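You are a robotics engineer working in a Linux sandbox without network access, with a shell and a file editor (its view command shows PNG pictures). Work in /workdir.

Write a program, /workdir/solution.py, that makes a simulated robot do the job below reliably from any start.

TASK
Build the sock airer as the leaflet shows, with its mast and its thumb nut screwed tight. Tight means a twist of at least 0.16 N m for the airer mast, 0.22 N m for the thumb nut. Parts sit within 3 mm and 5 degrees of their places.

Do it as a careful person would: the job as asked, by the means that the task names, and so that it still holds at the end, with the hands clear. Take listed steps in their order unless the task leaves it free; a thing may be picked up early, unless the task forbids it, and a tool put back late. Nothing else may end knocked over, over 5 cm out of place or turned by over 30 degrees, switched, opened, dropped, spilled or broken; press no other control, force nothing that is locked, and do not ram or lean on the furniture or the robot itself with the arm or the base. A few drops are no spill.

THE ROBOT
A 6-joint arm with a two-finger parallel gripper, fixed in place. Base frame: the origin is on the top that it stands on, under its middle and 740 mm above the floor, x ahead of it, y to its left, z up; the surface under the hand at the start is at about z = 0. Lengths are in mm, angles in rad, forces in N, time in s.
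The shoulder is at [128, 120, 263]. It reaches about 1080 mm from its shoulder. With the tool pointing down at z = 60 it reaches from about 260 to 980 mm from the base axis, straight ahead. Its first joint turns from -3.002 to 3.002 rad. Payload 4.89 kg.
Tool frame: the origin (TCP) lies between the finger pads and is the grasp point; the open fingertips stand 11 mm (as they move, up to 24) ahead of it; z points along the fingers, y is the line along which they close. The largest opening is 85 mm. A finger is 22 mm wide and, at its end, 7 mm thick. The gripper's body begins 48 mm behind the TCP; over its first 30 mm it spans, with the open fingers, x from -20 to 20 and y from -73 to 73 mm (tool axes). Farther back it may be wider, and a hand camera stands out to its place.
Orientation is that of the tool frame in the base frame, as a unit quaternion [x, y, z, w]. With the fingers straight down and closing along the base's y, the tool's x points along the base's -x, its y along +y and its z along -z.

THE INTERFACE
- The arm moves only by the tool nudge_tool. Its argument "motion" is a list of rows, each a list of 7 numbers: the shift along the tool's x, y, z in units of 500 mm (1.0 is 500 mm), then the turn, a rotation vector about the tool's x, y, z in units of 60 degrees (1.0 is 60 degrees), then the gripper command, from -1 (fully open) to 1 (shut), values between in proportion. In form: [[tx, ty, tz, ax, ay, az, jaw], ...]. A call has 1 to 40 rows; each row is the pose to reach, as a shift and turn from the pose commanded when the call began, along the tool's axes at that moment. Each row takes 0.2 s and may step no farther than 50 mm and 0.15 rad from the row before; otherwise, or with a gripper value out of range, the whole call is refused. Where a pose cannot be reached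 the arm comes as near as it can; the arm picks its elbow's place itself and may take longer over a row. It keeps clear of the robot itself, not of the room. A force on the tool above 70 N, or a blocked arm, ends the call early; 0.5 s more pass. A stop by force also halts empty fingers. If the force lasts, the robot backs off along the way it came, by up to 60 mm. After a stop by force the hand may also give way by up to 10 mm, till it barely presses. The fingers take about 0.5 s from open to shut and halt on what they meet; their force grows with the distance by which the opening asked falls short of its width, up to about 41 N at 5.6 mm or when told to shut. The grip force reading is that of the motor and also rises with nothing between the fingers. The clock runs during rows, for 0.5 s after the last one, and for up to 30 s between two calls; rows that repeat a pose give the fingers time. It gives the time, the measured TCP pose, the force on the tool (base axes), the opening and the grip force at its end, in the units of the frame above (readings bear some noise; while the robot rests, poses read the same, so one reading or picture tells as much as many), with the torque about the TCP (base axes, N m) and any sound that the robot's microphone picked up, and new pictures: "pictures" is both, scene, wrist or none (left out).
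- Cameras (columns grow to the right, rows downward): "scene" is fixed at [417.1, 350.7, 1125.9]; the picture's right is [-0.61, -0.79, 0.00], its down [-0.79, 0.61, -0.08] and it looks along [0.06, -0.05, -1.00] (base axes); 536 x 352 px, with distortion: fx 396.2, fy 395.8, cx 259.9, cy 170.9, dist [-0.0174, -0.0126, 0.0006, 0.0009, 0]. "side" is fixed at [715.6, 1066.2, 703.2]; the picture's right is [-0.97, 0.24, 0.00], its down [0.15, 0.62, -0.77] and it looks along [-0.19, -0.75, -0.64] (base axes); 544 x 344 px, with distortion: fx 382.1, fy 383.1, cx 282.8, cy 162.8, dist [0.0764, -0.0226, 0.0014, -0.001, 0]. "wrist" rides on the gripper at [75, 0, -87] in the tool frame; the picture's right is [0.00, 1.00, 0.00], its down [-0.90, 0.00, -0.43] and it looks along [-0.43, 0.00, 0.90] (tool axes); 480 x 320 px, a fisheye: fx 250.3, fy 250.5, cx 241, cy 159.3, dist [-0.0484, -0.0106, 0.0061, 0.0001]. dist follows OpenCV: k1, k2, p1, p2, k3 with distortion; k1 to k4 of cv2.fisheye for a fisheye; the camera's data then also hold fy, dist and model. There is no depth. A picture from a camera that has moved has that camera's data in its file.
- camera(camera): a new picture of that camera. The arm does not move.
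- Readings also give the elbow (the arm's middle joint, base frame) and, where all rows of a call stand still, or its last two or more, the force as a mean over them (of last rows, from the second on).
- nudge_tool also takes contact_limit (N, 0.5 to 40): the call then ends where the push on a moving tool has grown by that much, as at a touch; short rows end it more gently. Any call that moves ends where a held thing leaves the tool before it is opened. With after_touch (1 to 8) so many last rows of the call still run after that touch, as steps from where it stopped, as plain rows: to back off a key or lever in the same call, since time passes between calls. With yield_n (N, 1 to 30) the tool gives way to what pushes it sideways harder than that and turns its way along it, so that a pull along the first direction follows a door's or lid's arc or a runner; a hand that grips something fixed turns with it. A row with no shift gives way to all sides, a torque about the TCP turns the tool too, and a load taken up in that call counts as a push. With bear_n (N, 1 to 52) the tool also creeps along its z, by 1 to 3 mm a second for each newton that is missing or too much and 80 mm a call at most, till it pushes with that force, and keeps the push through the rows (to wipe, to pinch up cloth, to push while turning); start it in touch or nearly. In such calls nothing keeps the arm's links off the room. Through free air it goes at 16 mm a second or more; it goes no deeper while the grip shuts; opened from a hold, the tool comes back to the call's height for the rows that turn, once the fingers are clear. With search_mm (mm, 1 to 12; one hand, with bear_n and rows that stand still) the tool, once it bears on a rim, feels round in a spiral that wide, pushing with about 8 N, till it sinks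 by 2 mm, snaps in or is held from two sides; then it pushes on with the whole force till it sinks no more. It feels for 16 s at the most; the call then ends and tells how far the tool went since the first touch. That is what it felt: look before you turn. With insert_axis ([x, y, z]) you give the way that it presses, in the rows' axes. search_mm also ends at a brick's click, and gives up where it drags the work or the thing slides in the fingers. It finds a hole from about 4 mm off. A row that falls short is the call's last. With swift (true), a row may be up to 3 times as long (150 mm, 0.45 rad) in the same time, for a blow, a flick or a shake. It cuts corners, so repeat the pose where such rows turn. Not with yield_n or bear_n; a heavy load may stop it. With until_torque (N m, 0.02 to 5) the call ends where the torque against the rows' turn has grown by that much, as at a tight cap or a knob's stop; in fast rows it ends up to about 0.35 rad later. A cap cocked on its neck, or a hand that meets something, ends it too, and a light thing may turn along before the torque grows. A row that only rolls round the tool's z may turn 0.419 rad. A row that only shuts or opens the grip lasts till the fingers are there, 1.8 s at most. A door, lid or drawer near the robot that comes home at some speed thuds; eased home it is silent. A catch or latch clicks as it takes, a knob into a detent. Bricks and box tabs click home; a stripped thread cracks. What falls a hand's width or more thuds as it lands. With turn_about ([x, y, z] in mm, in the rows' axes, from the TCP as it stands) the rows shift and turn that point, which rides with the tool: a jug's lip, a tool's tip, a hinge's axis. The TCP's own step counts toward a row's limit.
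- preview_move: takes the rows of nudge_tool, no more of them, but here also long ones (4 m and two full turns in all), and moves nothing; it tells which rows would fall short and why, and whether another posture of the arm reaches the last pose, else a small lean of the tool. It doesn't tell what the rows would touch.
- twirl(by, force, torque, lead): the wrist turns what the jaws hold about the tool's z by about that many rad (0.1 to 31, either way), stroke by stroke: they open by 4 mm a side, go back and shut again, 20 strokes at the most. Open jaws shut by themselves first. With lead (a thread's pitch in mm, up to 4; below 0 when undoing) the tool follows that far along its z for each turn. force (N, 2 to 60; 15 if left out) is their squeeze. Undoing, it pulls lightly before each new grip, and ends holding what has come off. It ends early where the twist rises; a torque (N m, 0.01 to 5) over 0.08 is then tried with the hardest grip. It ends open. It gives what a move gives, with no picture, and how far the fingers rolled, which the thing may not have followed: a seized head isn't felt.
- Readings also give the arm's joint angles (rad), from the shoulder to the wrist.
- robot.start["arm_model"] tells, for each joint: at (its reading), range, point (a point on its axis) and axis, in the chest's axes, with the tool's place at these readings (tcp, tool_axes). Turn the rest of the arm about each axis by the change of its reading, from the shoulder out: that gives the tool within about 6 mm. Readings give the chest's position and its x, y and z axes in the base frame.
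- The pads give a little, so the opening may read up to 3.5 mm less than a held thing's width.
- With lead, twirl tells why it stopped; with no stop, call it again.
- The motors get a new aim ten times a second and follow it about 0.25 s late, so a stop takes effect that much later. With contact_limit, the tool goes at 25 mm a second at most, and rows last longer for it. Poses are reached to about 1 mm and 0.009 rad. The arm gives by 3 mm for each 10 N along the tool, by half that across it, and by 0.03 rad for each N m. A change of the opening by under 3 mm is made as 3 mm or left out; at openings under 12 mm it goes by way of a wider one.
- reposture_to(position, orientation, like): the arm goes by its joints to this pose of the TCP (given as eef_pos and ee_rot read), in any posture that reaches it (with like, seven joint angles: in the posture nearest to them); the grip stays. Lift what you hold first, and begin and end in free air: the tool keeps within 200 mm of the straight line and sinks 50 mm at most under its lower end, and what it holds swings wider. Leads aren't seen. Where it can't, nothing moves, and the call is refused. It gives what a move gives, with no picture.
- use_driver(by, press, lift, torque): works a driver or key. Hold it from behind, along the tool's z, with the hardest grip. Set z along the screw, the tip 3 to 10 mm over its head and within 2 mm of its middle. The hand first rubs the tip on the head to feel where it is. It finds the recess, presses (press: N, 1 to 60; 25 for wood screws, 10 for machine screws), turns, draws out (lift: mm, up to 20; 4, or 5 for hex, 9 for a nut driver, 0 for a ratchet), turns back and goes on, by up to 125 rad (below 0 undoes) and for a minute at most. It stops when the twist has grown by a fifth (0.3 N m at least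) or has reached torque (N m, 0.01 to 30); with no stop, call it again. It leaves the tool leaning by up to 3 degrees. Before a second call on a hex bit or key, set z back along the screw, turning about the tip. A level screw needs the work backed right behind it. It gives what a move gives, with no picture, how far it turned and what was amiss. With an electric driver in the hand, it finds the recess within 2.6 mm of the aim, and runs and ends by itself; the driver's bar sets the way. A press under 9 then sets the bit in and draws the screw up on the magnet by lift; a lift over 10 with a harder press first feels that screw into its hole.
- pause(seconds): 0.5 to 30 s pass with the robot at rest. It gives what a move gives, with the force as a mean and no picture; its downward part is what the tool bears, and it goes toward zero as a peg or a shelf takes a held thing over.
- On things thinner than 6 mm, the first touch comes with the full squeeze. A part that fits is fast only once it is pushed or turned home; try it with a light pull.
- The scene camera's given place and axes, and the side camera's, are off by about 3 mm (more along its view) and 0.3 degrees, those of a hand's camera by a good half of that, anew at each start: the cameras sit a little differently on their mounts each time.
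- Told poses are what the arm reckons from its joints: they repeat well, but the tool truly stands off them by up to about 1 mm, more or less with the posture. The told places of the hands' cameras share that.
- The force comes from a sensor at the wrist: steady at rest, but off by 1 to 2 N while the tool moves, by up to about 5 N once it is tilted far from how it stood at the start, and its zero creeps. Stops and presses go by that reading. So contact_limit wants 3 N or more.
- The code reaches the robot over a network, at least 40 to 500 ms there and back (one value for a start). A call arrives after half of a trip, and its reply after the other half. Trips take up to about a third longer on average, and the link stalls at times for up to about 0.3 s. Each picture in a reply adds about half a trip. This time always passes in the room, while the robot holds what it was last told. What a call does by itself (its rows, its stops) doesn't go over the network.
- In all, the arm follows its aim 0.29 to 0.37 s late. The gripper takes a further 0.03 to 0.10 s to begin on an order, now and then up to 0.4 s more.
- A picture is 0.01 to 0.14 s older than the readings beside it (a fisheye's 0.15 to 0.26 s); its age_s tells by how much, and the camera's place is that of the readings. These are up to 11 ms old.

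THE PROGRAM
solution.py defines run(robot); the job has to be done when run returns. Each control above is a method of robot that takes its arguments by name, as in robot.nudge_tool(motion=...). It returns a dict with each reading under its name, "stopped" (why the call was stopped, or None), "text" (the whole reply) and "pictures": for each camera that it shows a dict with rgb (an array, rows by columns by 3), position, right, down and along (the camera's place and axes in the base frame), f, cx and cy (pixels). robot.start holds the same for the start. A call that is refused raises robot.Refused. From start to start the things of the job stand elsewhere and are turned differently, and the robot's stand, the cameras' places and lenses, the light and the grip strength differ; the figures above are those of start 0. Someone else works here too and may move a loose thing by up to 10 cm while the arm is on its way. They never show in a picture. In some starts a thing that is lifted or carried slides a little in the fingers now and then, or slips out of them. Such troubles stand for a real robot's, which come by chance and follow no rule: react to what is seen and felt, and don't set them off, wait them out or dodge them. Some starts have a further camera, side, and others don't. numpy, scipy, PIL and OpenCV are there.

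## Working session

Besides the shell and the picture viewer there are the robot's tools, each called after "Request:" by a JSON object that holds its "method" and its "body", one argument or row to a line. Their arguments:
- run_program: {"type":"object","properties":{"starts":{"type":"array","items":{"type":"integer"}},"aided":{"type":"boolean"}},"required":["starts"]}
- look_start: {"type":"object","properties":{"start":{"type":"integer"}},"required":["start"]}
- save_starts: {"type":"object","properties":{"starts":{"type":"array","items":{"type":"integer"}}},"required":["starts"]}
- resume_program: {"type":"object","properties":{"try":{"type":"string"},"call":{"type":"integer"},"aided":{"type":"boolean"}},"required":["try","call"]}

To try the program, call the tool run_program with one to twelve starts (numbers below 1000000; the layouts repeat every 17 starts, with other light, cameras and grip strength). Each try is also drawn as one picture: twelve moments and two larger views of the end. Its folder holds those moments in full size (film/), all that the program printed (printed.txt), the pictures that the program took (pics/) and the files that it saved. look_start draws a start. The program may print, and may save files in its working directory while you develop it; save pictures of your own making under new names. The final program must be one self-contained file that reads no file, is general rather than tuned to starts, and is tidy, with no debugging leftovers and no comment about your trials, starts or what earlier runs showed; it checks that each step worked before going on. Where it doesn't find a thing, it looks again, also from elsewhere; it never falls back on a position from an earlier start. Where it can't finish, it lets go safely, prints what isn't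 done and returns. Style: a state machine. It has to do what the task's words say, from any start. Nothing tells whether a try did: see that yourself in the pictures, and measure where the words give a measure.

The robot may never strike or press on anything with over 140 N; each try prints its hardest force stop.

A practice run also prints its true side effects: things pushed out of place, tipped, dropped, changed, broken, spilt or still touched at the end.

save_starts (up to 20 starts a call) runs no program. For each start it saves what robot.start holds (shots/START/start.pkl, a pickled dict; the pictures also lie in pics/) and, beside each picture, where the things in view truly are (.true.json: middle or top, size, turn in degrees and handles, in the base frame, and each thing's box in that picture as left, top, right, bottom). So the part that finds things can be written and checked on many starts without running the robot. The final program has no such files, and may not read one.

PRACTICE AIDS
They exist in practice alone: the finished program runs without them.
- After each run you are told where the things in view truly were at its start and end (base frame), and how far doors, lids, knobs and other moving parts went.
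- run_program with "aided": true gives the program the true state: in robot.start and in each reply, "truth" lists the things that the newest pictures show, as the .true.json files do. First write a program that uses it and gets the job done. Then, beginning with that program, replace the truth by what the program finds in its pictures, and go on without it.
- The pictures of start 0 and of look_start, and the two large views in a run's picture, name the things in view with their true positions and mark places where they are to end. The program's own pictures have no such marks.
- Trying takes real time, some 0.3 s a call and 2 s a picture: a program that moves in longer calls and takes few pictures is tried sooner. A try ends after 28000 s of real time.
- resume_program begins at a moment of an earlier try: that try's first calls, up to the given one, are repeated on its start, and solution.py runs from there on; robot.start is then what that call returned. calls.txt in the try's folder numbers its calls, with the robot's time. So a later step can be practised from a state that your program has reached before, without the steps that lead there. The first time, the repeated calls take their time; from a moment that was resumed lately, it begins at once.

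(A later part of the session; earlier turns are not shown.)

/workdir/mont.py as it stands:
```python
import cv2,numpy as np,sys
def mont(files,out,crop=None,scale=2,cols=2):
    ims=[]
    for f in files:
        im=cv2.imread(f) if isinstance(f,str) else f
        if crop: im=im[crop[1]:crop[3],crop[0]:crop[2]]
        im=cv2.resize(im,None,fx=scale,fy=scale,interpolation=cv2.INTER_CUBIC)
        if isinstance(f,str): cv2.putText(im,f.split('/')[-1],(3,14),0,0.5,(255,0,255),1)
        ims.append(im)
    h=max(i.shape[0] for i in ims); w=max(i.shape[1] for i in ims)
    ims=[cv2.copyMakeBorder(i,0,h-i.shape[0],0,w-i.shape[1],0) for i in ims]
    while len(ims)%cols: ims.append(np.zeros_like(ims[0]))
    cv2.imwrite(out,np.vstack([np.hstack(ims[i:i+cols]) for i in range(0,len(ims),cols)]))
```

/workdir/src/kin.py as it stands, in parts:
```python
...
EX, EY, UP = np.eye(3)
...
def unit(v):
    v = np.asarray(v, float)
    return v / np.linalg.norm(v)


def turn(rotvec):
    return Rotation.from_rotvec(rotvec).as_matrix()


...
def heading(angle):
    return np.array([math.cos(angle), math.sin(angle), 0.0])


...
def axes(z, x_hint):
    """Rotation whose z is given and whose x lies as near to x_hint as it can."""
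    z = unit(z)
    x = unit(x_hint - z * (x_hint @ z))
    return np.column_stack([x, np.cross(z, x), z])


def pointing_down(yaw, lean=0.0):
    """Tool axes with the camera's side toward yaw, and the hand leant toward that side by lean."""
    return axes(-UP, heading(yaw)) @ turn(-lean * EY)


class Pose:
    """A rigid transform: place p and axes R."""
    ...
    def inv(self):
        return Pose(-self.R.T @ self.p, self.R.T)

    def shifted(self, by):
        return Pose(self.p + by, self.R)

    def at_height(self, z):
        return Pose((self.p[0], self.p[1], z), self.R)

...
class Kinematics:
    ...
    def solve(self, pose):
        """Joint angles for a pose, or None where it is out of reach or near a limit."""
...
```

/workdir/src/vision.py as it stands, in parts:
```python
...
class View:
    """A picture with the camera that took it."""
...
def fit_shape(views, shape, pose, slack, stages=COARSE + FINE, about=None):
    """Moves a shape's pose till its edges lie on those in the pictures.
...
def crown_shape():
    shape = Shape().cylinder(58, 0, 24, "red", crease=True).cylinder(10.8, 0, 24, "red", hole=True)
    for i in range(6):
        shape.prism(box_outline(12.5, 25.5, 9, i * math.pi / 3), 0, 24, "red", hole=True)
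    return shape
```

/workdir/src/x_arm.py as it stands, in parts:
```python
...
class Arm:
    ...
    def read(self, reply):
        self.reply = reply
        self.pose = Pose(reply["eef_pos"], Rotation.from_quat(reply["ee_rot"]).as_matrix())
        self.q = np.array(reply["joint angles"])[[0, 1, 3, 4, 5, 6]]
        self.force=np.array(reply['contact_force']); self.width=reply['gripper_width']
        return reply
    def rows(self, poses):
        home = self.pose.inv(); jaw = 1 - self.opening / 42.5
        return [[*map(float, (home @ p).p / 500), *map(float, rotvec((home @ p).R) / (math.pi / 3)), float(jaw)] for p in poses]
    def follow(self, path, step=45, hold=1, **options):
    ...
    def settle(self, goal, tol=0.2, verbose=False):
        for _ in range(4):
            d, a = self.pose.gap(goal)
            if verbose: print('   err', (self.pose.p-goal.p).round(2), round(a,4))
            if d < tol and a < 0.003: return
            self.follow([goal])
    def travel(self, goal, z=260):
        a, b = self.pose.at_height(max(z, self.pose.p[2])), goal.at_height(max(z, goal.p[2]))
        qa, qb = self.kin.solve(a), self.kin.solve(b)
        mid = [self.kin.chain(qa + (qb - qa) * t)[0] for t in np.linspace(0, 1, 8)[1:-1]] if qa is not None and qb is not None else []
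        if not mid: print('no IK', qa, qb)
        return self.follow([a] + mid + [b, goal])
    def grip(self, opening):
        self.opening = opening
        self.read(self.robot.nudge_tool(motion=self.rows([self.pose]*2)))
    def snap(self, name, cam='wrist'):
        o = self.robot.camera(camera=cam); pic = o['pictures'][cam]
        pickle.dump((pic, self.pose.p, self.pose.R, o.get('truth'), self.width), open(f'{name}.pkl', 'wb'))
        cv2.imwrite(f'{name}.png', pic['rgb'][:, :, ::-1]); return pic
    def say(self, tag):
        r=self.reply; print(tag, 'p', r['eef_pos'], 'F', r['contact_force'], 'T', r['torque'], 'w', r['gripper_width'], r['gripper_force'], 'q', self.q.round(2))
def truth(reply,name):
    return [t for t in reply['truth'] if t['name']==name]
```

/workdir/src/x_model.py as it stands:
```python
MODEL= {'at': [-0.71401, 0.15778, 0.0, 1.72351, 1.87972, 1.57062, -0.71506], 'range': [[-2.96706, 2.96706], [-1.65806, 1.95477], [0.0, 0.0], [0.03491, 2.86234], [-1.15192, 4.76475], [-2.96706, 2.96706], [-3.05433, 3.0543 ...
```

Request:
{"method": "run_program", "body": {
  "starts": [2],
  "aided": true
}}

```text
start 2: the program ran to its end; ended at 45 s after 26 calls; force stops 0; side effects: sa mast is still touched; picture: runs/011_start2/film.png
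truly, at the start (base frame, mm): airer foot middle [681.0, 213.0, 25.0], turned 77.0 degrees; drip dish middle [439.0, 309.0, 11.0], turned -110.0 degrees; slotted crown middle [713.0, 552.0, 12.0], turned -4.0 degrees; airer arm middle [879.0, 361.0, 34.0], turned -45.0 degrees; airer arm middle [849.0, 332.0, 34.0], turned -45.0 degrees; airer arm middle [820.0, 302.0, 34.0], turned -45.0 degrees; airer arm middle [511.0, -6.0, 34.0], turned -45.0 degrees; airer arm middle [482.0, -36.0, 34.0], turned -45.0 degrees; airer arm middle [452.0, -66.0, 34.0], turned -45.0 degrees; locking disc middle [618.0, 44.0, 4.0], turned -134.0 degrees; airer mast middle [457.0, 98.0, 15.0], turned -136.0 degrees; thumb nut middle [337.0, 205.0, 13.0], turned -46.0 degrees; wool rinse flask cap middle [512.0, -330.0, 177.0], turned -133.0 degrees; wool rinse flask middle [512.0, -330.0, 93.0], turned -133.0 degrees; washing line carton middle [419.0, -424.0, 40.0], turned -133.0 degrees; sock airer leaflet middle [807.0, 3.0, 133.0], turned -134.0 degrees
truly, at the end (base frame, mm): airer foot middle [681.0, 213.0, 25.0], turned 77.0 degrees; drip dish middle [681.0, 213.0, 25.0], turned -109.0 degrees; slotted crown middle [713.0, 552.0, 12.0], turned -4.0 degrees; airer arm middle [879.0, 361.0, 34.0], turned -45.0 degrees; airer arm middle [849.0, 332.0, 34.0], turned -45.0 degrees; airer arm middle [820.0, 302.0, 34.0], turned -45.0 degrees; airer arm middle [511.0, -6.0, 34.0], turned -45.0 degrees; airer arm middle [482.0, -36.0, 34.0], turned -45.0 degrees; airer arm middle [452.0, -66.0, 34.0], turned -45.0 degrees; locking disc middle [618.0, 44.0, 4.0], turned -134.0 degrees; airer mast middle [457.0, 98.0, 137.0], turned -129.0 degrees; thumb nut middle [337.0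, 205.0, 13.0], turned -46.0 degrees; sock airer leaflet middle [807.0, 3.0, 133.0], turned -134.0 degrees; wool rinse flask cap middle [512.0, -330.0, 177.0], turned -133.0 degrees
1, 212.8, 41.2] F [-0.8, 0.4, 1.1] T [0.08, -0.07, 0.04] w 41.3 24.7 q [0.12 0.73 1.69 2.43 1.57 0.12]
    stopped in row 11: the force on the tool changed by as much as was asked; the commanded pose now lies on the row's line, as far along as the tool got | stopped in row 11: the force on the tool changed by as much as was asked; the commanded pose now lies on the row's line, as far along as the tool got
{'name': 'drip dish', 'centre': [681.0, 213.0, 25.0], 'size': [132.0, 132.0, 22.0], 'yaw': -109.0, 'tilt': 0, 'foot_top_z': [14.0, 36.0]}
[-0.25979463  0.58122492  2.58669555  3.38419409  1.22920893  2.15129643]
at mast p [472.1, 112.9, 25.5] F [0.7, 0.0, 2.2] T [0.11, -0.15, -0.02] w 34.3 0.0 q [-0.26  0.58  2.59  3.39  1.23  2.15]
mast p [471.7, 112.5, 26.4] F [-1.0, -0.1, 2.7] T [0.11, -0.14, -0.02] w 17.6 25.0 q [-0.26  0.58  2.59  3.38  1.23  2.15]
lifted p [471.6, 113.3, 148.7] F [-1.3, -0.3, -2.6] T [0.08, -0.2, -0.02] w 17.6 25.0 q [-0.26  0.05  2.56  2.82  1.23  2.15]
weigh p [471.7, 113.2, 148.5] F [-1.2, -0.4, -2.6] T [0.1, -0.19, -0.01] w 17.6 25.2 q [-0.26  0.05  2.56  2.83  1.23  2.15]
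0 None
30 None
60 (array([0.36, 1.29, 0.43, 0.6 , 2.21, 2.87]), [array([806., 278., 319.]), array([759., 404., 319.]), array([799., 419., 229.])])
90 (array([0.45, 0.97, 1.12, 1.22, 2.58, 2.53]), [array([681., 302., 306.]), array([623., 423., 306.]), array([681., 451., 229.])])
120 (array([0.49, 0.85, 1.69, 2.64, 2.79, 1.47]), [array([537., 253., 219.]), array([474., 372., 219.]), array([562., 419., 229.])])
150 (array([0.42, 0.93, 1.9 , 3.84, 2.43, 0.44]), [array([481., 188., 144.]), array([427., 310., 144.]), array([475., 331., 229.])])
180 (array([0.2 , 0.91, 2.11, 4.23, 1.75, 0.07]), [array([435.,  74., 135.]), array([409., 206., 135.]), array([443., 213., 229.])])
210 (array([-0.1 ,  0.9 ,  2.17,  4.21,  0.99, -0.24]), [array([421., -36., 138.]), array([435.,  98., 138.]), array([475.,  94., 229.])])
240 (array([-0.26,  0.82,  2.08,  3.53,  0.44, -0.9 ]), [array([ 450., -102.,  170.]), array([484.,  28., 170.]), array([563.,   7., 229.])])
270 (array([-0.26,  0.7 ,  1.75,  1.84,  0.43, -2.22]), [array([ 568., -133.,  286.]), array([602.,  -4., 286.]), array([681., -25., 229.])])
300 (array([-0.17,  0.93,  1.17,  1.05,  0.77, -2.75]), [array([ 728., -116.,  316.]), array([751.,  16., 316.]), array([800.,   7., 229.])])
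330 (array([-0.05,  1.23,  0.56,  0.61,  1.13, -2.96]), [array([843., -38., 321.]), array([849.,  96., 321.]), array([887.,  95., 229.])])
```

```bash
cd /workdir && cat runs/011_start2/calls.txt | cut -c1-120 | tail -8; head -3 runs/011_start2/printed.txt; cat > ex9.py <<'EOF'
def tail(a): print('   ',a.reply['stopped'],'|',a.reply['text'].split('chest axes')[-1].split('\n',1)[-1][:500].replace('\n',' / '))
def T(a,name):
    t=truth(a.robot.camera(camera='scene'),name); return (t[0]['centre'],t[0]['yaw'],t[0]['tilt'],t[0]['foot_top_z']) if t else None
def run(robot):
    st=robot.start; st['arm_model']=MODEL; st.update(robot.pause(seconds=0.5))
    a=Arm(robot); k=a.kin; a.opening=0
    foot=np.array([681,213,0.])
    ax=unit(heading(math.radians(-136))-0.053*UP); c=np.array([457,98,15.])
    mast=Pose(c-97*ax,axes(ax,UP)); lean=math.radians(20)
    R=axes(unit(-ax*math.sin(lean)-mast.R[:,0]*math.cos(lean)),-ax); g=Pose(mast([9,0,75]),R); held=g.inv()@mast
    a.snap('mast_lift')
    g=Pose(foot+[0,0,75],axes(UP,heading(math.radians(160))))@held.inv()
    a.travel(g,220); a.settle(g,0.8); a.snap('mast_over'); a.snap('mast_over_s','side'); print(T(a,'airer mast'))
EOF
cat src/kin.py src/x_model.py src/x_arm.py ex9.py > solution.py
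```

```text
19 34.9 s camera
20 36.9 s nudge_tool
21 38.2 s nudge_tool
22 39.5 s nudge_tool
23 41.2 s nudge_tool
24 41.5 s camera
25 43.4 s nudge_tool
26 45.1 s pause
[439.0, 309.0, 11.0]
dish p [438.4, 309.5, 27.6] F [-0.6, 0.2, -0.3] T [0.02, -0.1, 0.02] w 41.3 24.9 q [0.41 0.53 2.21 2.74 1.57 0.41]
STOP stopped in row 11: the force on the tool changed by as much as was asked; the commanded pose now lies on the row's line, as far along as the tool got
```

Request:
{"method": "resume_program", "body": {
  "try": "011_start2",
  "call": 26,
  "aided": true
}}

```text
start 2: the program ran to its end; ended at 56 s after 7 calls; force stops 0; side effects: sa mast is still touched; picture: runs/012_start2/film.png
truly, at the start (base frame, mm): airer foot middle [681.0, 213.0, 25.0], turned 77.0 degrees; drip dish middle [439.0, 309.0, 11.0], turned -110.0 degrees; slotted crown middle [713.0, 552.0, 12.0], turned -4.0 degrees; airer arm middle [879.0, 361.0, 34.0], turned -45.0 degrees; airer arm middle [849.0, 332.0, 34.0], turned -45.0 degrees; airer arm middle [820.0, 302.0, 34.0], turned -45.0 degrees; airer arm middle [511.0, -6.0, 34.0], turned -45.0 degrees; airer arm middle [482.0, -36.0, 34.0], turned -45.0 degrees; airer arm middle [452.0, -66.0, 34.0], turned -45.0 degrees; locking disc middle [618.0, 44.0, 4.0], turned -134.0 degrees; airer mast middle [457.0, 98.0, 15.0], turned -136.0 degrees; thumb nut middle [337.0, 205.0, 13.0], turned -46.0 degrees; wool rinse flask cap middle [512.0, -330.0, 177.0], turned -133.0 degrees; wool rinse flask middle [512.0, -330.0, 93.0], turned -133.0 degrees; washing line carton middle [419.0, -424.0, 40.0], turned -133.0 degrees; sock airer leaflet middle [807.0, 3.0, 133.0], turned -134.0 degrees
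truly, at the end (base frame, mm): airer foot middle [681.0, 213.0, 25.0], turned 77.0 degrees; drip dish middle [681.0, 213.0, 25.0], turned -109.0 degrees; slotted crown middle [713.0, 552.0, 12.0], turned -4.0 degrees; airer arm middle [879.0, 361.0, 34.0], turned -45.0 degrees; airer arm middle [849.0, 332.0, 34.0], turned -45.0 degrees; airer arm middle [820.0, 302.0, 34.0], turned -45.0 degrees; airer arm middle [511.0, -6.0, 34.0], turned -45.0 degrees; airer arm middle [482.0, -36.0, 34.0], turned -45.0 degrees; airer arm middle [452.0, -66.0, 34.0], turned -45.0 degrees; locking disc middle [618.0, 44.0, 4.0], turned -134.0 degrees; airer mast middle [683.0, 212.0, 172.0], turned 160.0 degrees; thumb nut middle [337.0, 205.0, 13.0], turned -46.0 degrees; sock airer leaflet middle [807.0, 3.0, 133.0], turned -134.0 degrees
([683.0, 212.0, 172.0], 160.0, 0, [75.0, 270.0])
```

```bash
cd /workdir && python3 -c "
from mont import mont
mont(['runs/011_start2/dish_over.png','runs/011_start2/mast_pre.png','runs/012_start2/mast_lift.png','runs/012_start2/mast_over.png'],'v/a.png',None,1.3,2)"
```

```text
(no output)
```

View /workdir/v/a.png

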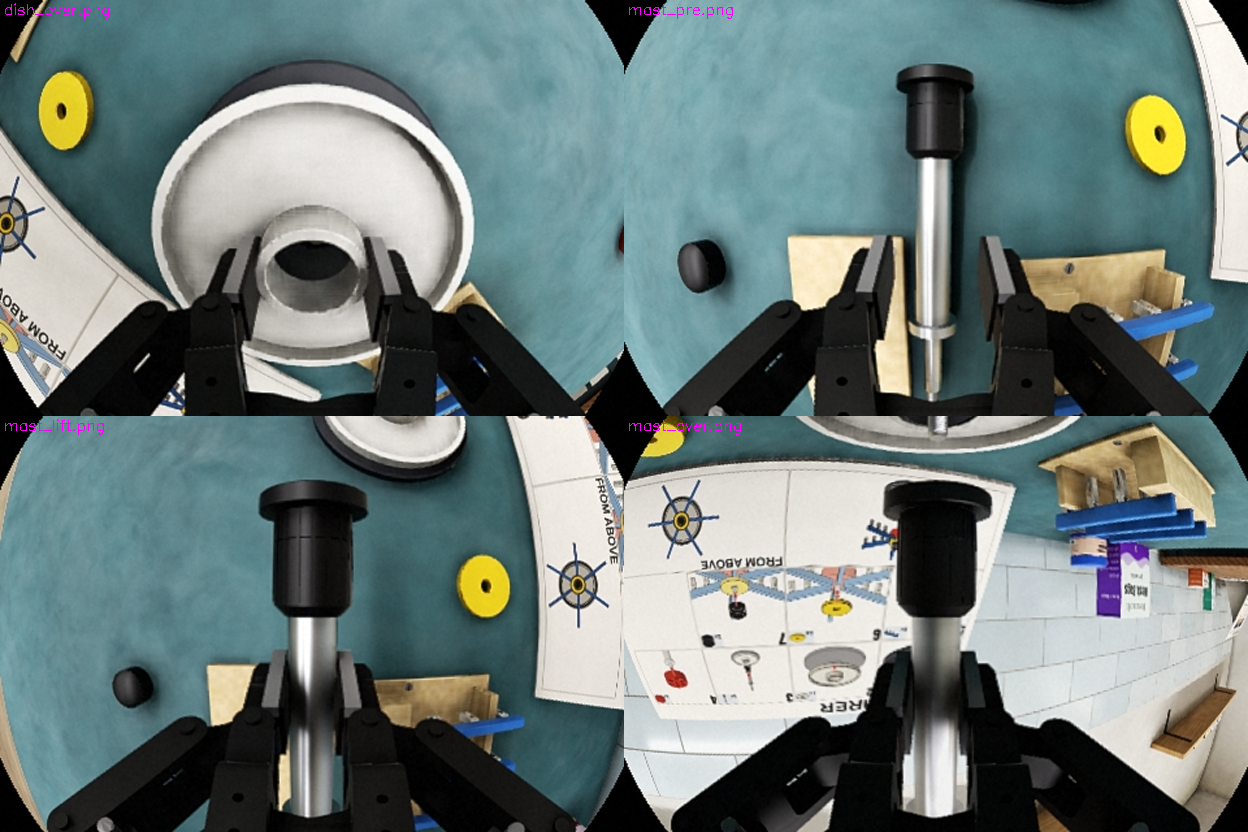

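```bash
cd /workdir && cat > src/x_util.py <<'EOF'
def tail(a): print('   ',a.reply['stopped'],'|',a.reply['text'].split('chest axes')[-1].split('\n',1)[-1][:500].replace('\n',' / '))
def T(a,name):
    t=truth(a.robot.camera(camera='scene'),name); return [(t['centre'],t['yaw'],t['tilt'],t['foot_top_z']) for t in t]
def resume(robot,opening):
    st=robot.start; st['arm_model']=MODEL; st.update(robot.pause(seconds=0.5))
    a=Arm(robot); a.opening=opening; return a
EOF
cat > ex9.py <<'EOF'
def run(robot):
    a=resume(robot,0); k=a.kin
    foot=np.array([681,213,0.])
    g=a.pose
    a.follow([g.shifted([0,0,-50])],contact_limit=5,step=5); a.say('down'); print(g.p[2]-a.pose.p[2],T(a,'airer mast')); a.snap('touch')
    down=a.pose.R.T@-UP
    a.read(robot.nudge_tool(motion=a.rows([a.pose]*3),bear_n=8,search_mm=4,insert_axis=list(map(float,down)))); a.say('search'); tail(a); print(g.p[2]-a.pose.p[2],T(a,'airer mast'),T(a,'airer foot'),T(a,'drip dish')); a.snap('searched')
EOF
cat src/kin.py src/x_model.py src/x_arm.py src/x_util.py ex9.py > solution.py
```

```text
(no output)
```

Request:
{"method": "resume_program", "body": {
  "try": "012_start2",
  "call": 33,
  "aided": true
}}

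```text
start 2: the program ran to its end; ended at 67 s after 9 calls; force stops 0; side effects: sa mast is still touched; picture: runs/013_start2/film.png
truly, at the start (base frame, mm): airer foot middle [681.0, 213.0, 25.0], turned 77.0 degrees; drip dish middle [439.0, 309.0, 11.0], turned -110.0 degrees; slotted crown middle [713.0, 552.0, 12.0], turned -4.0 degrees; airer arm middle [879.0, 361.0, 34.0], turned -45.0 degrees; airer arm middle [849.0, 332.0, 34.0], turned -45.0 degrees; airer arm middle [820.0, 302.0, 34.0], turned -45.0 degrees; airer arm middle [511.0, -6.0, 34.0], turned -45.0 degrees; airer arm middle [482.0, -36.0, 34.0], turned -45.0 degrees; airer arm middle [452.0, -66.0, 34.0], turned -45.0 degrees; locking disc middle [618.0, 44.0, 4.0], turned -134.0 degrees; airer mast middle [457.0, 98.0, 15.0], turned -136.0 degrees; thumb nut middle [337.0, 205.0, 13.0], turned -46.0 degrees; wool rinse flask cap middle [512.0, -330.0, 177.0], turned -133.0 degrees; wool rinse flask middle [512.0, -330.0, 93.0], turned -133.0 degrees; washing line carton middle [419.0, -424.0, 40.0], turned -133.0 degrees; sock airer leaflet middle [807.0, 3.0, 133.0], turned -134.0 degrees
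truly, at the end (base frame, mm): airer foot middle [681.0, 213.0, 25.0], turned 77.0 degrees; drip dish middle [681.0, 213.0, 25.0], turned -109.0 degrees; slotted crown middle [713.0, 552.0, 12.0], turned -4.0 degrees; airer arm middle [879.0, 361.0, 34.0], turned -45.0 degrees; airer arm middle [849.0, 332.0, 34.0], turned -45.0 degrees; airer arm middle [820.0, 302.0, 34.0], turned -45.0 degrees; airer arm middle [511.0, -6.0, 34.0], turned -45.0 degrees; airer arm middle [482.0, -36.0, 34.0], turned -45.0 degrees; airer arm middle [452.0, -66.0, 34.0], turned -45.0 degrees; locking disc middle [618.0, 44.0, 4.0], turned -134.0 degrees; airer mast middle [681.0, 213.0, 139.0], turned 160.0 degrees; thumb nut middle [337.0, 205.0, 13.0], turned -46.0 degrees; sock airer leaflet middle [807.0, 3.0, 133.0], turned -134.0 degrees
STOP stopped in row 7: the force on the tool changed by as much as was asked; the commanded pose now lies on the row's line, as far along as the tool got
down p [672.3, 215.6, 125.1] F [0.8, -2.4, -0.6] T [0.09, 0.06, 0.28] w 17.6 25.0 q [0.36 0.98 1.96 4.06 2.23 0.29]
25.0 [([683.0, 212.0, 147.0], 160.0, 1, [50.0, 244.0])]
search p [671.1, 216.4, 116.4] F [1.6, -2.1, 1.7] T [0.1, 0.07, 0.3] w 17.6 24.3 q [0.36 1.   1.95 4.08 2.23 0.28]
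    stopped in row 3: it sank and bears again, or is held from two sides; the commanded pose is now the measured one | stopped in row 3: it sank and bears again, or is held from two sides; the commanded pose is now the measured one
33.69999999999999 [([681.0, 213.0, 139.0], 160.0, 0, [42.0, 236.0])] [([681.0, 213.0, 25.0], 77.0, 0, [0.0, 51.0])] [([681.0, 213.0, 25.0], -109.0, 0, [14.0, 36.0])]
```

```bash
cd /workdir && cat > ex9.py <<'EOF'
def run(robot):
    a=resume(robot,0); k=a.kin
    foot=np.array([681,213,0.])
    a.grip(45); print(T(a,'airer mast'))
    a.follow([a.pose.shifted(-60*a.pose.R[:,2])]); print(T(a,'airer mast'))
    R=pointing_down(math.radians(160)); a.opening=40
    a.follow([a.pose.at_height(260)]); a.travel(Pose(foot+[0,0,290],R),280); a.snap('above')
    g=Pose(foot+[0,0,42+150],R); a.follow([g],step=20); a.settle(g,0.6); a.snap('at'); a.say('at')
    a.read(robot.twirl(by=6.28,force=15,lead=1.25)); a.say('twirl'); tail(a);  print(T(a,'airer mast'),T(a,'airer foot')); a.snap('tw1')
    a.read(robot.twirl(by=6.28,force=15,lead=1.25)); a.say('twirl'); tail(a);  print(T(a,'airer mast'),T(a,'airer foot')); a.snap('tw2')
EOF
cat src/kin.py src/x_model.py src/x_arm.py src/x_util.py ex9.py > solution.py; tail -2 runs/013_start2/calls.txt
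```

```text
41 66.3 s camera
42 66.7 s camera
```

Request:
{"method": "resume_program", "body": {
  "try": "013_start2",
  "call": 42,
  "aided": true
}}

```text
start 2: the program ran to its end; ended at 147 s after 22 calls; force stops 0; side effects: none; picture: runs/014_start2/film.png
truly, at the start (base frame, mm): airer foot middle [681.0, 213.0, 25.0], turned 77.0 degrees; drip dish middle [439.0, 309.0, 11.0], turned -110.0 degrees; slotted crown middle [713.0, 552.0, 12.0], turned -4.0 degrees; airer arm middle [879.0, 361.0, 34.0], turned -45.0 degrees; airer arm middle [849.0, 332.0, 34.0], turned -45.0 degrees; airer arm middle [820.0, 302.0, 34.0], turned -45.0 degrees; airer arm middle [511.0, -6.0, 34.0], turned -45.0 degrees; airer arm middle [482.0, -36.0, 34.0], turned -45.0 degrees; airer arm middle [452.0, -66.0, 34.0], turned -45.0 degrees; locking disc middle [618.0, 44.0, 4.0], turned -134.0 degrees; airer mast middle [457.0, 98.0, 15.0], turned -136.0 degrees; thumb nut middle [337.0, 205.0, 13.0], turned -46.0 degrees; wool rinse flask cap middle [512.0, -330.0, 177.0], turned -133.0 degrees; wool rinse flask middle [512.0, -330.0, 93.0], turned -133.0 degrees; washing line carton middle [419.0, -424.0, 40.0], turned -133.0 degrees; sock airer leaflet middle [807.0, 3.0, 133.0], turned -134.0 degrees
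truly, at the end (base frame, mm): airer foot middle [681.0, 213.0, 25.0], turned 77.0 degrees; drip dish middle [681.0, 213.0, 25.0], turned -109.0 degrees; slotted crown middle [713.0, 552.0, 12.0], turned -4.0 degrees; airer arm middle [879.0, 361.0, 34.0], turned -45.0 degrees; airer arm middle [849.0, 332.0, 34.0], turned -45.0 degrees; airer arm middle [820.0, 302.0, 34.0], turned -45.0 degrees; airer arm middle [511.0, -6.0, 34.0], turned -45.0 degrees; airer arm middle [482.0, -36.0, 34.0], turned -45.0 degrees; airer arm middle [452.0, -66.0, 34.0], turned -45.0 degrees; locking disc middle [618.0, 44.0, 4.0], turned -134.0 degrees; airer mast middle [681.0, 213.0, 136.0], turned 160.0 degrees; thumb nut middle [337.0, 205.0, 13.0], turned -46.0 degrees; sock airer leaflet middle [807.0, 3.0, 133.0], turned -134.0 degrees
[([681.0, 213.0, 139.0], 160.0, 0, [42.0, 236.0])]
[([681.0, 213.0, 139.0], 160.0, 0, [42.0, 236.0])]
at p [681.2, 212.6, 192.1] F [-0.5, 0.0, 0.2] T [0.01, -0.07, 0.01] w 40.5 0.0 q [0.12 0.51 1.6  2.11 1.57 0.47]
twirl p [680.4, 213.0, 191.0] F [-0.2, 0.1, 0.0] T [-0.01, -0.04, 0.0] w 38.9 0.0 q [0.13 0.5  1.61 2.12 1.57 0.48]
    None | fingers rolled: 6.283 / strokes: 4
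[([681.0, 213.0, 137.0], 160.0, 0, [40.0, 234.0])] [([681.0, 213.0, 25.0], 77.0, 0, [0.0, 51.0])]
twirl p [680.3, 213.2, 189.6] F [-0.1, 0.0, 0.1] T [0.01, -0.03, 0.01] w 39.2 0.1 q [0.13 0.51 1.6  2.11 1.58 0.48]
    None | fingers rolled: 6.283 / strokes: 4
[([681.0, 213.0, 136.0], 160.0, 0, [39.0, 233.0])] [([681.0, 213.0, 25.0], 77.0, 0, [0.0, 51.0])]
```

```bash
cd /workdir && cat > ex9.py <<'EOF'
def run(robot):
    a=resume(robot,40); k=a.kin
    for i in range(3):
        a.read(robot.twirl(by=31,force=15,lead=1.5,torque=0.24)); a.say('twirl'); tail(a);  print(T(a,'airer mast'),T(a,'airer foot'),T(a,'drip dish')); a.snap(f'tw{i}')
        if a.reply['stopped']: break
    print(a.reply['text'])
EOF
cat src/kin.py src/x_model.py src/x_arm.py src/x_util.py ex9.py > solution.py; tail -2 runs/014_start2/calls.txt
```

```text
63 146.7 s camera
64 147.1 s camera
```

Request:
{"method": "resume_program", "body": {
  "try": "014_start2",
  "call": 64,
  "aided": true
}}

```text
start 2: the program ran to its end; ended at 211 s after 6 calls; force stops 0; side effects: none; picture: runs/015_start2/film.png
truly, at the start (base frame, mm): airer foot middle [681.0, 213.0, 25.0], turned 77.0 degrees; drip dish middle [439.0, 309.0, 11.0], turned -110.0 degrees; slotted crown middle [713.0, 552.0, 12.0], turned -4.0 degrees; airer arm middle [879.0, 361.0, 34.0], turned -45.0 degrees; airer arm middle [849.0, 332.0, 34.0], turned -45.0 degrees; airer arm middle [820.0, 302.0, 34.0], turned -45.0 degrees; airer arm middle [511.0, -6.0, 34.0], turned -45.0 degrees; airer arm middle [482.0, -36.0, 34.0], turned -45.0 degrees; airer arm middle [452.0, -66.0, 34.0], turned -45.0 degrees; locking disc middle [618.0, 44.0, 4.0], turned -134.0 degrees; airer mast middle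 [457.0, 98.0, 15.0], turned -136.0 degrees; thumb nut middle [337.0, 205.0, 13.0], turned -46.0 degrees; wool rinse flask cap middle [512.0, -330.0, 177.0], turned -133.0 degrees; wool rinse flask middle [512.0, -330.0, 93.0], turned -133.0 degrees; washing line carton middle [419.0, -424.0, 40.0], turned -133.0 degrees; sock airer leaflet middle [807.0, 3.0, 133.0], turned -134.0 degrees
truly, at the end (base frame, mm): airer foot middle [681.0, 213.0, 25.0], turned 77.0 degrees; drip dish middle [681.0, 212.0, 25.0], turned -109.0 degrees; slotted crown middle [713.0, 552.0, 12.0], turned -4.0 degrees; airer arm middle [879.0, 361.0, 34.0], turned -45.0 degrees; airer arm middle [849.0, 332.0, 34.0], turned -45.0 degrees; airer arm middle [820.0, 302.0, 34.0], turned -45.0 degrees; airer arm middle [511.0, -6.0, 34.0], turned -45.0 degrees; airer arm middle [482.0, -36.0, 34.0], turned -45.0 degrees; airer arm middle [452.0, -66.0, 34.0], turned -45.0 degrees; locking disc middle [618.0, 44.0, 4.0], turned -134.0 degrees; airer mast middle [681.0, 213.0, 133.0], turned 78.0 degrees; thumb nut middle [337.0, 205.0, 13.0], turned -46.0 degrees; sock airer leaflet middle [807.0, 3.0, 133.0], turned -134.0 degrees
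twirl p [680.2, 213.2, 185.0] F [-0.1, 0.1, 0.1] T [-0.01, -0.04, 0.01] w 39.7 0.1 q [0.13 0.52 1.6  2.11 1.58 1.36]
    the twist at the wrist rose to the torque asked for | fingers rolled: 13.928 / strokes: 7 / stopped: the twist at the wrist rose to the torque asked for
[([681.0, 213.0, 133.0], 78.0, 0, [36.0, 230.0])] [([681.0, 213.0, 25.0], 77.0, 0, [0.0, 51.0])] [([681.0, 212.0, 25.0], -109.0, 0, [14.0, 36.0])]
time: 209.3
eef_pos: [680.2, 213.2, 185.0]
ee_rot: [0.578, 0.816, -0.009, 0.0]
contact_force: [-0.1, 0.1, 0.1]
mean force: [-0.13, -0.02, 0.14]
torque: [-0.01, -0.04, 0.01]
gripper_width: 39.7
gripper_force: 0.1
joint angles: [0.131, 0.518, 0.0, 1.6, 2.107, 1.585, 1.363]
elbow: [268.0, 34.0, 631.9]
chest position: [-0.1, 0.0, 263.1]
chest axes: [[1.0, 0.0, 0.0], [0.0, 1.0, 0.0], [0.0, 0.0, 1.0]]
fingers rolled: 13.928
strokes: 7
stopped: the twist at the wrist rose to the torque asked for
```

```bash
cd /workdir && cat > ex9.py <<'EOF'
def run(robot):
    a=resume(robot,40); k=a.kin
    for tq in (0.24,0.3,0.36,0.45,0.55,0.7,0.9):
        a.read(robot.twirl(by=1.0,force=15,lead=1.5,torque=tq)); print(tq,end=''); tail(a);  print(T(a,'airer mast'),T(a,'airer foot'))
EOF
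cat src/kin.py src/x_model.py src/x_arm.py src/x_util.py ex9.py > solution.py; tail -2 runs/015_start2/calls.txt
```

```text
69 210.5 s camera
70 210.9 s camera
```

Request:
{"method": "resume_program", "body": {
  "try": "015_start2",
  "call": 70,
  "aided": true
}}

```text
start 2: the program ran to its end; ended at 309 s after 22 calls; force stops 0; side effects: none; picture: runs/016_start2/film.png
truly, at the start (base frame, mm): airer foot middle [681.0, 213.0, 25.0], turned 77.0 degrees; drip dish middle [439.0, 309.0, 11.0], turned -110.0 degrees; slotted crown middle [713.0, 552.0, 12.0], turned -4.0 degrees; airer arm middle [879.0, 361.0, 34.0], turned -45.0 degrees; airer arm middle [849.0, 332.0, 34.0], turned -45.0 degrees; airer arm middle [820.0, 302.0, 34.0], turned -45.0 degrees; airer arm middle [511.0, -6.0, 34.0], turned -45.0 degrees; airer arm middle [482.0, -36.0, 34.0], turned -45.0 degrees; airer arm middle [452.0, -66.0, 34.0], turned -45.0 degrees; locking disc middle [618.0, 44.0, 4.0], turned -134.0 degrees; airer mast middle [457.0, 98.0, 15.0], turned -136.0 degrees; thumb nut middle [337.0, 205.0, 13.0], turned -46.0 degrees; wool rinse flask cap middle [512.0, -330.0, 177.0], turned -133.0 degrees; wool rinse flask middle [512.0, -330.0, 93.0], turned -133.0 degrees; washing line carton middle [419.0, -424.0, 40.0], turned -133.0 degrees; sock airer leaflet middle [807.0, 3.0, 133.0], turned -134.0 degrees
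truly, at the end (base frame, mm): airer foot middle [681.0, 213.0, 25.0], turned 77.0 degrees; drip dish middle [681.0, 212.0, 25.0], turned -109.0 degrees; slotted crown middle [713.0, 552.0, 12.0], turned -4.0 degrees; airer arm middle [879.0, 361.0, 34.0], turned -45.0 degrees; airer arm middle [849.0, 332.0, 34.0], turned -45.0 degrees; airer arm middle [820.0, 302.0, 34.0], turned -45.0 degrees; airer arm middle [511.0, -6.0, 34.0], turned -45.0 degrees; airer arm middle [482.0, -36.0, 34.0], turned -45.0 degrees; airer arm middle [452.0, -66.0, 34.0], turned -45.0 degrees; locking disc middle [618.0, 44.0, 4.0], turned -134.0 degrees; airer mast middle [681.0, 213.0, 133.0], turned 78.0 degrees; thumb nut middle [337.0, 205.0, 13.0], turned -46.0 degrees; sock airer leaflet middle [807.0, 3.0, 133.0], turned -134.0 degrees
0.24    the twist at the wrist rose to the torque asked for | fingers rolled: 0.0 / strokes: 2 / stopped: the twist at the wrist rose to the torque asked for
[([681.0, 213.0, 133.0], 78.0, 0, [36.0, 230.0])] [([681.0, 213.0, 25.0], 77.0, 0, [0.0, 51.0])]
0.3    the twist at the wrist rose to the torque asked for | fingers rolled: 0.0 / strokes: 2 / stopped: the twist at the wrist rose to the torque asked for
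[([681.0, 213.0, 133.0], 78.0, 0, [36.0, 230.0])] [([681.0, 213.0, 25.0], 77.0, 0, [0.0, 51.0])]
0.36    the twist at the wrist rose to the torque asked for | fingers rolled: 0.314 / strokes: 2 / stopped: the twist at the wrist rose to the torque asked for
[([681.0, 213.0, 133.0], 78.0, 0, [36.0, 230.0])] [([681.0, 213.0, 25.0], 77.0, 0, [0.0, 51.0])]
0.45    None | fingers rolled: 0.995 / strokes: 2
[([681.0, 213.0, 133.0], 78.0, 0, [36.0, 230.0])] [([681.0, 213.0, 25.0], 77.0, 0, [0.0, 51.0])]
0.55    None | fingers rolled: 0.995 / strokes: 2
[([681.0, 213.0, 133.0], 78.0, 0, [36.0, 230.0])] [([681.0, 213.0, 25.0], 77.0, 0, [0.0, 51.0])]
0.7    None | fingers rolled: 0.995 / strokes: 1
[([681.0, 213.0, 133.0], 78.0, 0, [36.0, 230.0])] [([681.0, 213.0, 25.0], 77.0, 0, [0.0, 51.0])]
0.9    None | fingers rolled: 0.995 / strokes: 1
[([681.0, 213.0, 133.0], 78.0, 0, [36.0, 230.0])] [([681.0, 213.0, 25.0], 77.0, 0, [0.0, 51.0])]
```

```bash
cd /workdir
ls runs/003_start2/ | head -80
```

```text
armB_a.pkl
armB_a.png
armB_b.pkl
armB_b.png
armB_c.pkl
armB_c.png
armB_top.pkl
armB_top.png
board_a.pkl
board_a.png
calls.txt
crown_a.pkl
crown_a.png
crown_top.pkl
crown_top.png
disc_a.pkl
disc_a.png
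dish_a.pkl
dish_a.png
dish_top.pkl
dish_top.png
film
film.png
foot_a.pkl
foot_a.png
foot_top.pkl
foot_top.png
mast_a.pkl
mast_a.png
mast_b.pkl
mast_b.png
mast_top.pkl
mast_top.png
nut_a.pkl
nut_a.png
nut_top.pkl
nut_top.png
pics
printed.txt
solution.py
```

View /workdir/runs/015_start2/film.png

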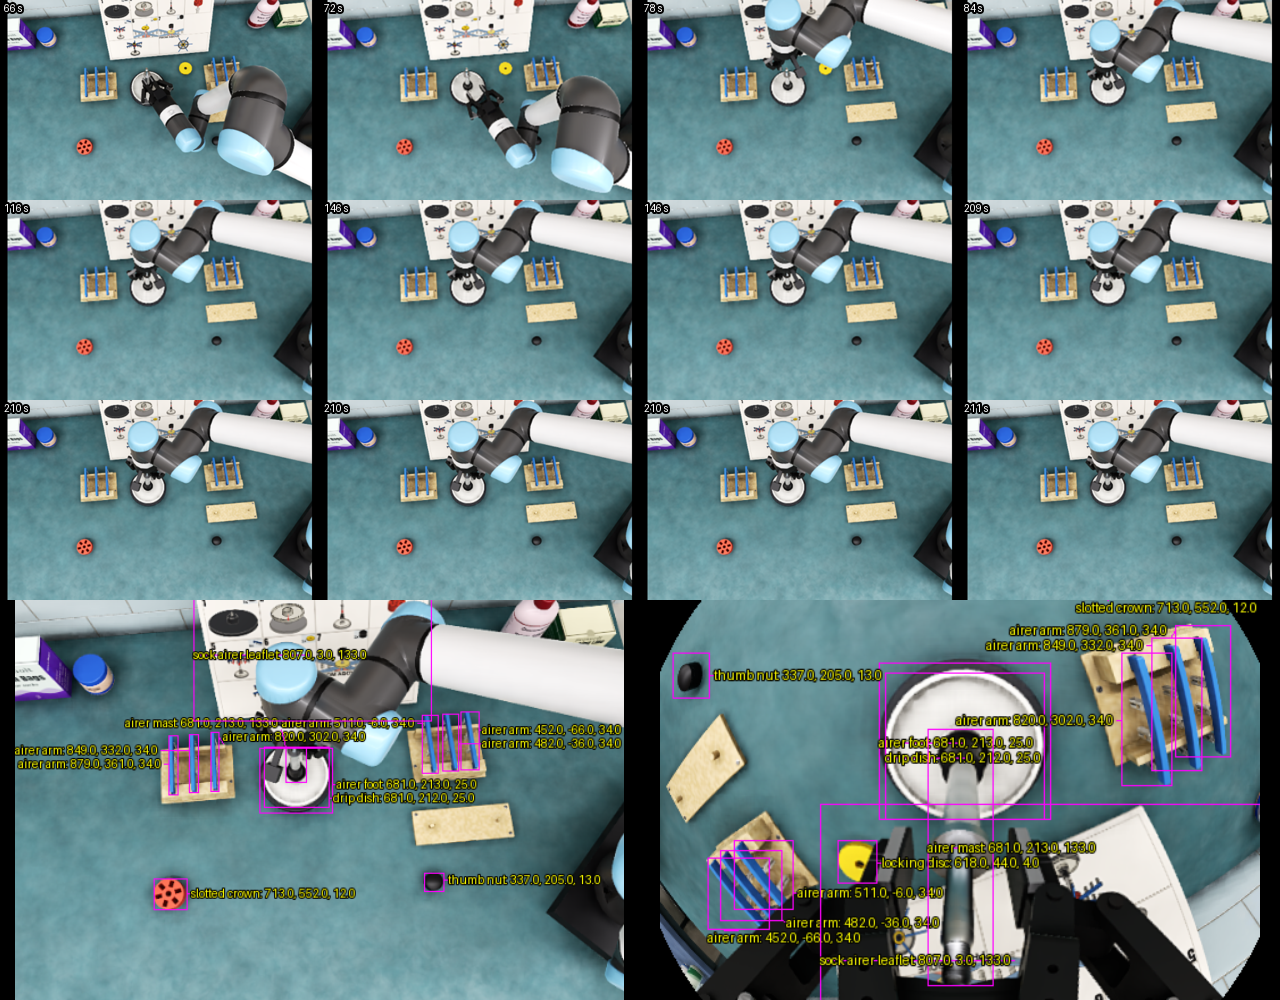

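```bash
cd /workdir && python3 -c "
from mont import mont
mont(['runs/003_start2/armB_%s.png'%s for s in ('a','b','c','top')],'v/a.png',(60,0,420,260),1.7,2)"
```

```text
(no output)
```

View /workdir/v/a.png

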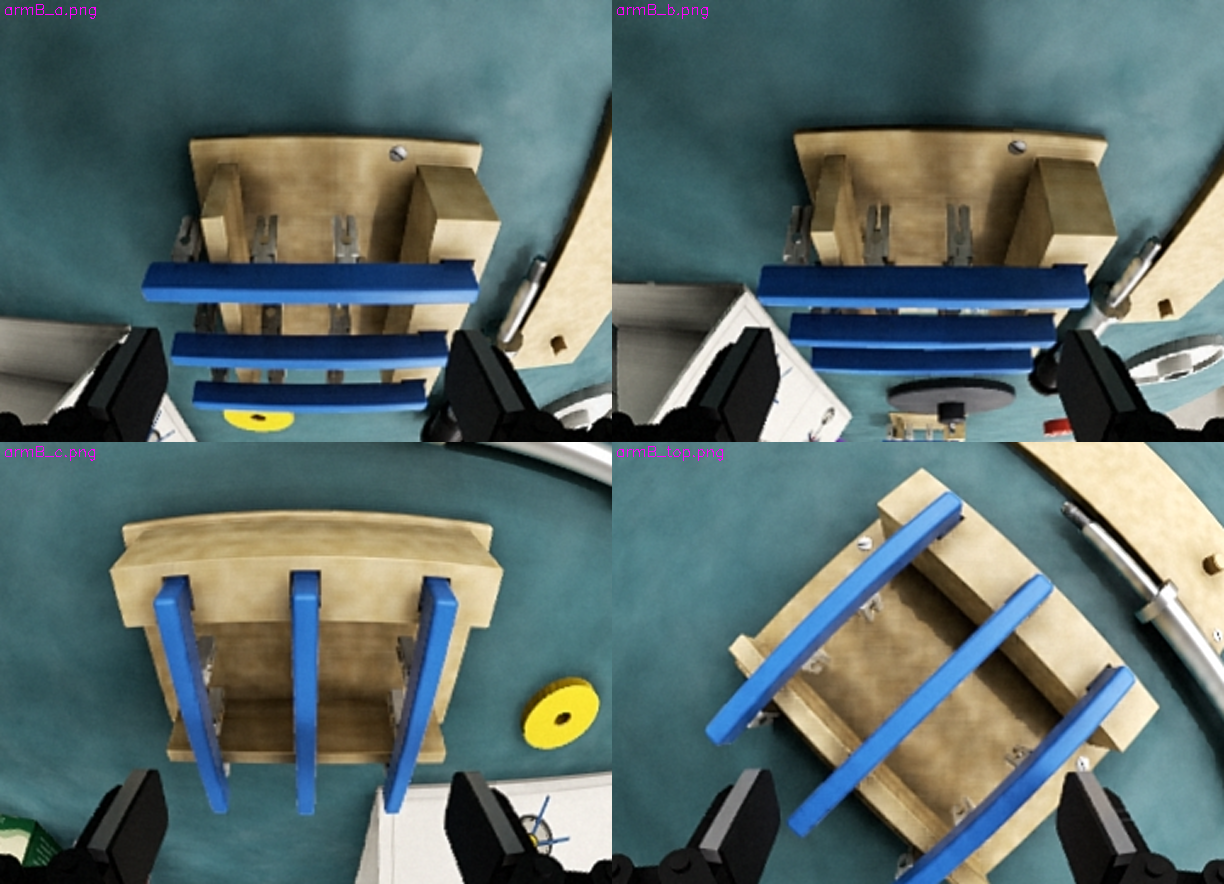

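```bash
cd /workdir && cat >> src/x_util.py <<'EOF'
MOUNT2=Pose((0.31,1.74,0.28),turn((0.0011,0.0003,-0.0002)))
def look(a,name):
    pic=a.snap(name); return View(pic,a.pose,a.width,MOUNT2)
def search(a,bear=6,mm=3):
    a.read(a.robot.nudge_tool(motion=a.rows([a.pose]*3),bear_n=bear,search_mm=mm)); a.say('search'); print('   ',a.reply['stopped'])
EOF
cat > ex9.py <<'EOF'
def run(robot):
    a=resume(robot,40); k=a.kin
    foot=np.array([681,213,0.]); R=pointing_down(math.pi)
    a.follow([a.pose.at_height(275)]); a.opening=78
    a.travel(Pose([713,552,70],R),275); v=look(a,'crown_pre')
    f=fit_shape([v],crown_shape(),Pose([713,552,0],turn(math.radians(-4)*UP)),[10,10,0,0,0,0.2]); print(f.pose.p,f.share, v.told.p-v.tool([75,0,-87]))
    g=Pose([713,552,24],R); a.follow([g],step=15); a.settle(g,0.6); a.grip(0); a.say('crown'); look(a,'crown_held')
    a.travel(Pose(foot+[0,0,275],R),275); look(a,'crown_over'); 
    a.follow([Pose(foot+[0,0,190],R)],contact_limit=4,step=5); a.say('down'); print(T(a,'slotted crown')); look(a,'crown_down')
    if a.pose.p[2]>200: search(a); print(T(a,'slotted crown'))
    a.grip(75); a.follow([a.pose.at_height(275)]); look(a,'crown_on'); print(T(a,'slotted crown'))
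EOF
cat src/kin.py src/vision.py src/x_model.py src/x_arm.py src/x_util.py ex9.py > solution.py
```

```text
(no output)
```

Request:
{"method": "resume_program", "body": {
  "try": "015_start2",
  "call": 70,
  "aided": true
}}

```text
start 2: the program ran to its end; ended at 255 s after 22 calls; force stops 0; side effects: none; picture: runs/017_start2/film.png
truly, at the start (base frame, mm): airer foot middle [681.0, 213.0, 25.0], turned 77.0 degrees; drip dish middle [439.0, 309.0, 11.0], turned -110.0 degrees; slotted crown middle [713.0, 552.0, 12.0], turned -4.0 degrees; airer arm middle [879.0, 361.0, 34.0], turned -45.0 degrees; airer arm middle [849.0, 332.0, 34.0], turned -45.0 degrees; airer arm middle [820.0, 302.0, 34.0], turned -45.0 degrees; airer arm middle [511.0, -6.0, 34.0], turned -45.0 degrees; airer arm middle [482.0, -36.0, 34.0], turned -45.0 degrees; airer arm middle [452.0, -66.0, 34.0], turned -45.0 degrees; locking disc middle [618.0, 44.0, 4.0], turned -134.0 degrees; airer mast middle [457.0, 98.0, 15.0], turned -136.0 degrees; thumb nut middle [337.0, 205.0, 13.0], turned -46.0 degrees; wool rinse flask cap middle [512.0, -330.0, 177.0], turned -133.0 degrees; wool rinse flask middle [512.0, -330.0, 93.0], turned -133.0 degrees; washing line carton middle [419.0, -424.0, 40.0], turned -133.0 degrees; sock airer leaflet middle [807.0, 3.0, 133.0], turned -134.0 degrees
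truly, at the end (base frame, mm): airer foot middle [681.0, 213.0, 25.0], turned 77.0 degrees; drip dish middle [681.0, 212.0, 25.0], turned -109.0 degrees; slotted crown middle [680.0, 213.0, 183.0], turned -4.0 degrees; airer arm middle [879.0, 361.0, 34.0], turned -45.0 degrees; airer arm middle [849.0, 332.0, 34.0], turned -45.0 degrees; airer arm middle [820.0, 302.0, 34.0], turned -45.0 degrees; airer arm middle [511.0, -6.0, 34.0], turned -45.0 degrees; airer arm middle [482.0, -36.0, 34.0], turned -45.0 degrees; airer arm middle [452.0, -66.0, 34.0], turned -45.0 degrees; locking disc middle [618.0, 44.0, 4.0], turned -134.0 degrees; airer mast middle [681.0, 213.0, 133.0], turned 78.0 degrees; thumb nut middle [337.0, 205.0, 13.0], turned -46.0 degrees; sock airer leaflet middle [807.0, 3.0, 133.0], turned -134.0 degrees
[713.46012378 552.68401152   0.        ] 0.9790209790209791 [ 0.80161117  0.8        -0.19720644]
crown p [712.6, 551.7, 24.4] F [-0.4, -0.9, 3.4] T [0.11, -0.02, 0.01] w 57.5 25.2 q [0.55 1.16 0.86 2.02 1.57 0.55]
STOP stopped in row 10: the force on the tool changed by as much as was asked; the commanded pose now lies on the row's line, as far along as the tool got
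down p [681.4, 213.4, 239.5] F [-0.3, -0.2, -0.6] T [0.03, -0.06, 0.0] w 57.5 24.9 q [0.13 0.46 1.54 2.   1.57 0.13]
[([682.0, 213.0, 227.0], -4.0, 0, [215.0, 239.0])]
search p [679.6, 212.5, 195.9] F [1.2, 1.7, -1.7] T [0.07, -0.11, 0.02] w 57.5 24.4 q [0.12 0.49 1.61 2.11 1.57 0.12]
    stopped in row 3: it sank and bears again, or is held from two sides; the commanded pose is now the measured one
[([680.0, 212.0, 183.0], -4.0, 1, [171.0, 196.0])]
[([680.0, 213.0, 183.0], -4.0, 0, [171.0, 195.0])]
```

```bash
cd /workdir && cat > ex9.py <<'EOF'
def run(robot):
    a=resume(robot,75); k=a.kin
    foot=np.array([681,213,0.]); h=heading(math.radians(-45)); R=pointing_down(math.radians(135))
    c=np.array([482,-36,0.])-34*h; a.opening=26
    a.travel(Pose(c+[0,0,100],R),275); look(a,'arm_pre')
    g=Pose(c+[0,0,65],R); a.follow([g],step=15); a.settle(g,0.6); look(a,'arm_at'); a.grip(0); a.say('arm'); look(a,'arm_held')
    a.follow([a.pose.at_height(110)],step=10); a.say('up'); look(a,'arm_up')
    R=pointing_down(math.radians(-4))
    c=foot+37.5*heading(math.radians(176))
    g=Pose(c+[0,0,260],R); print(k.solve(g)); a.travel(g,275); look(a,'arm_over'); a.snap('arm_over_s','side'); print(T(a,'airer arm'))
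EOF
cat src/kin.py src/vision.py src/x_model.py src/x_arm.py src/x_util.py ex9.py > solution.py; tail -1 runs/017_start2/calls.txt
```

```text
92 254.2 s camera
```

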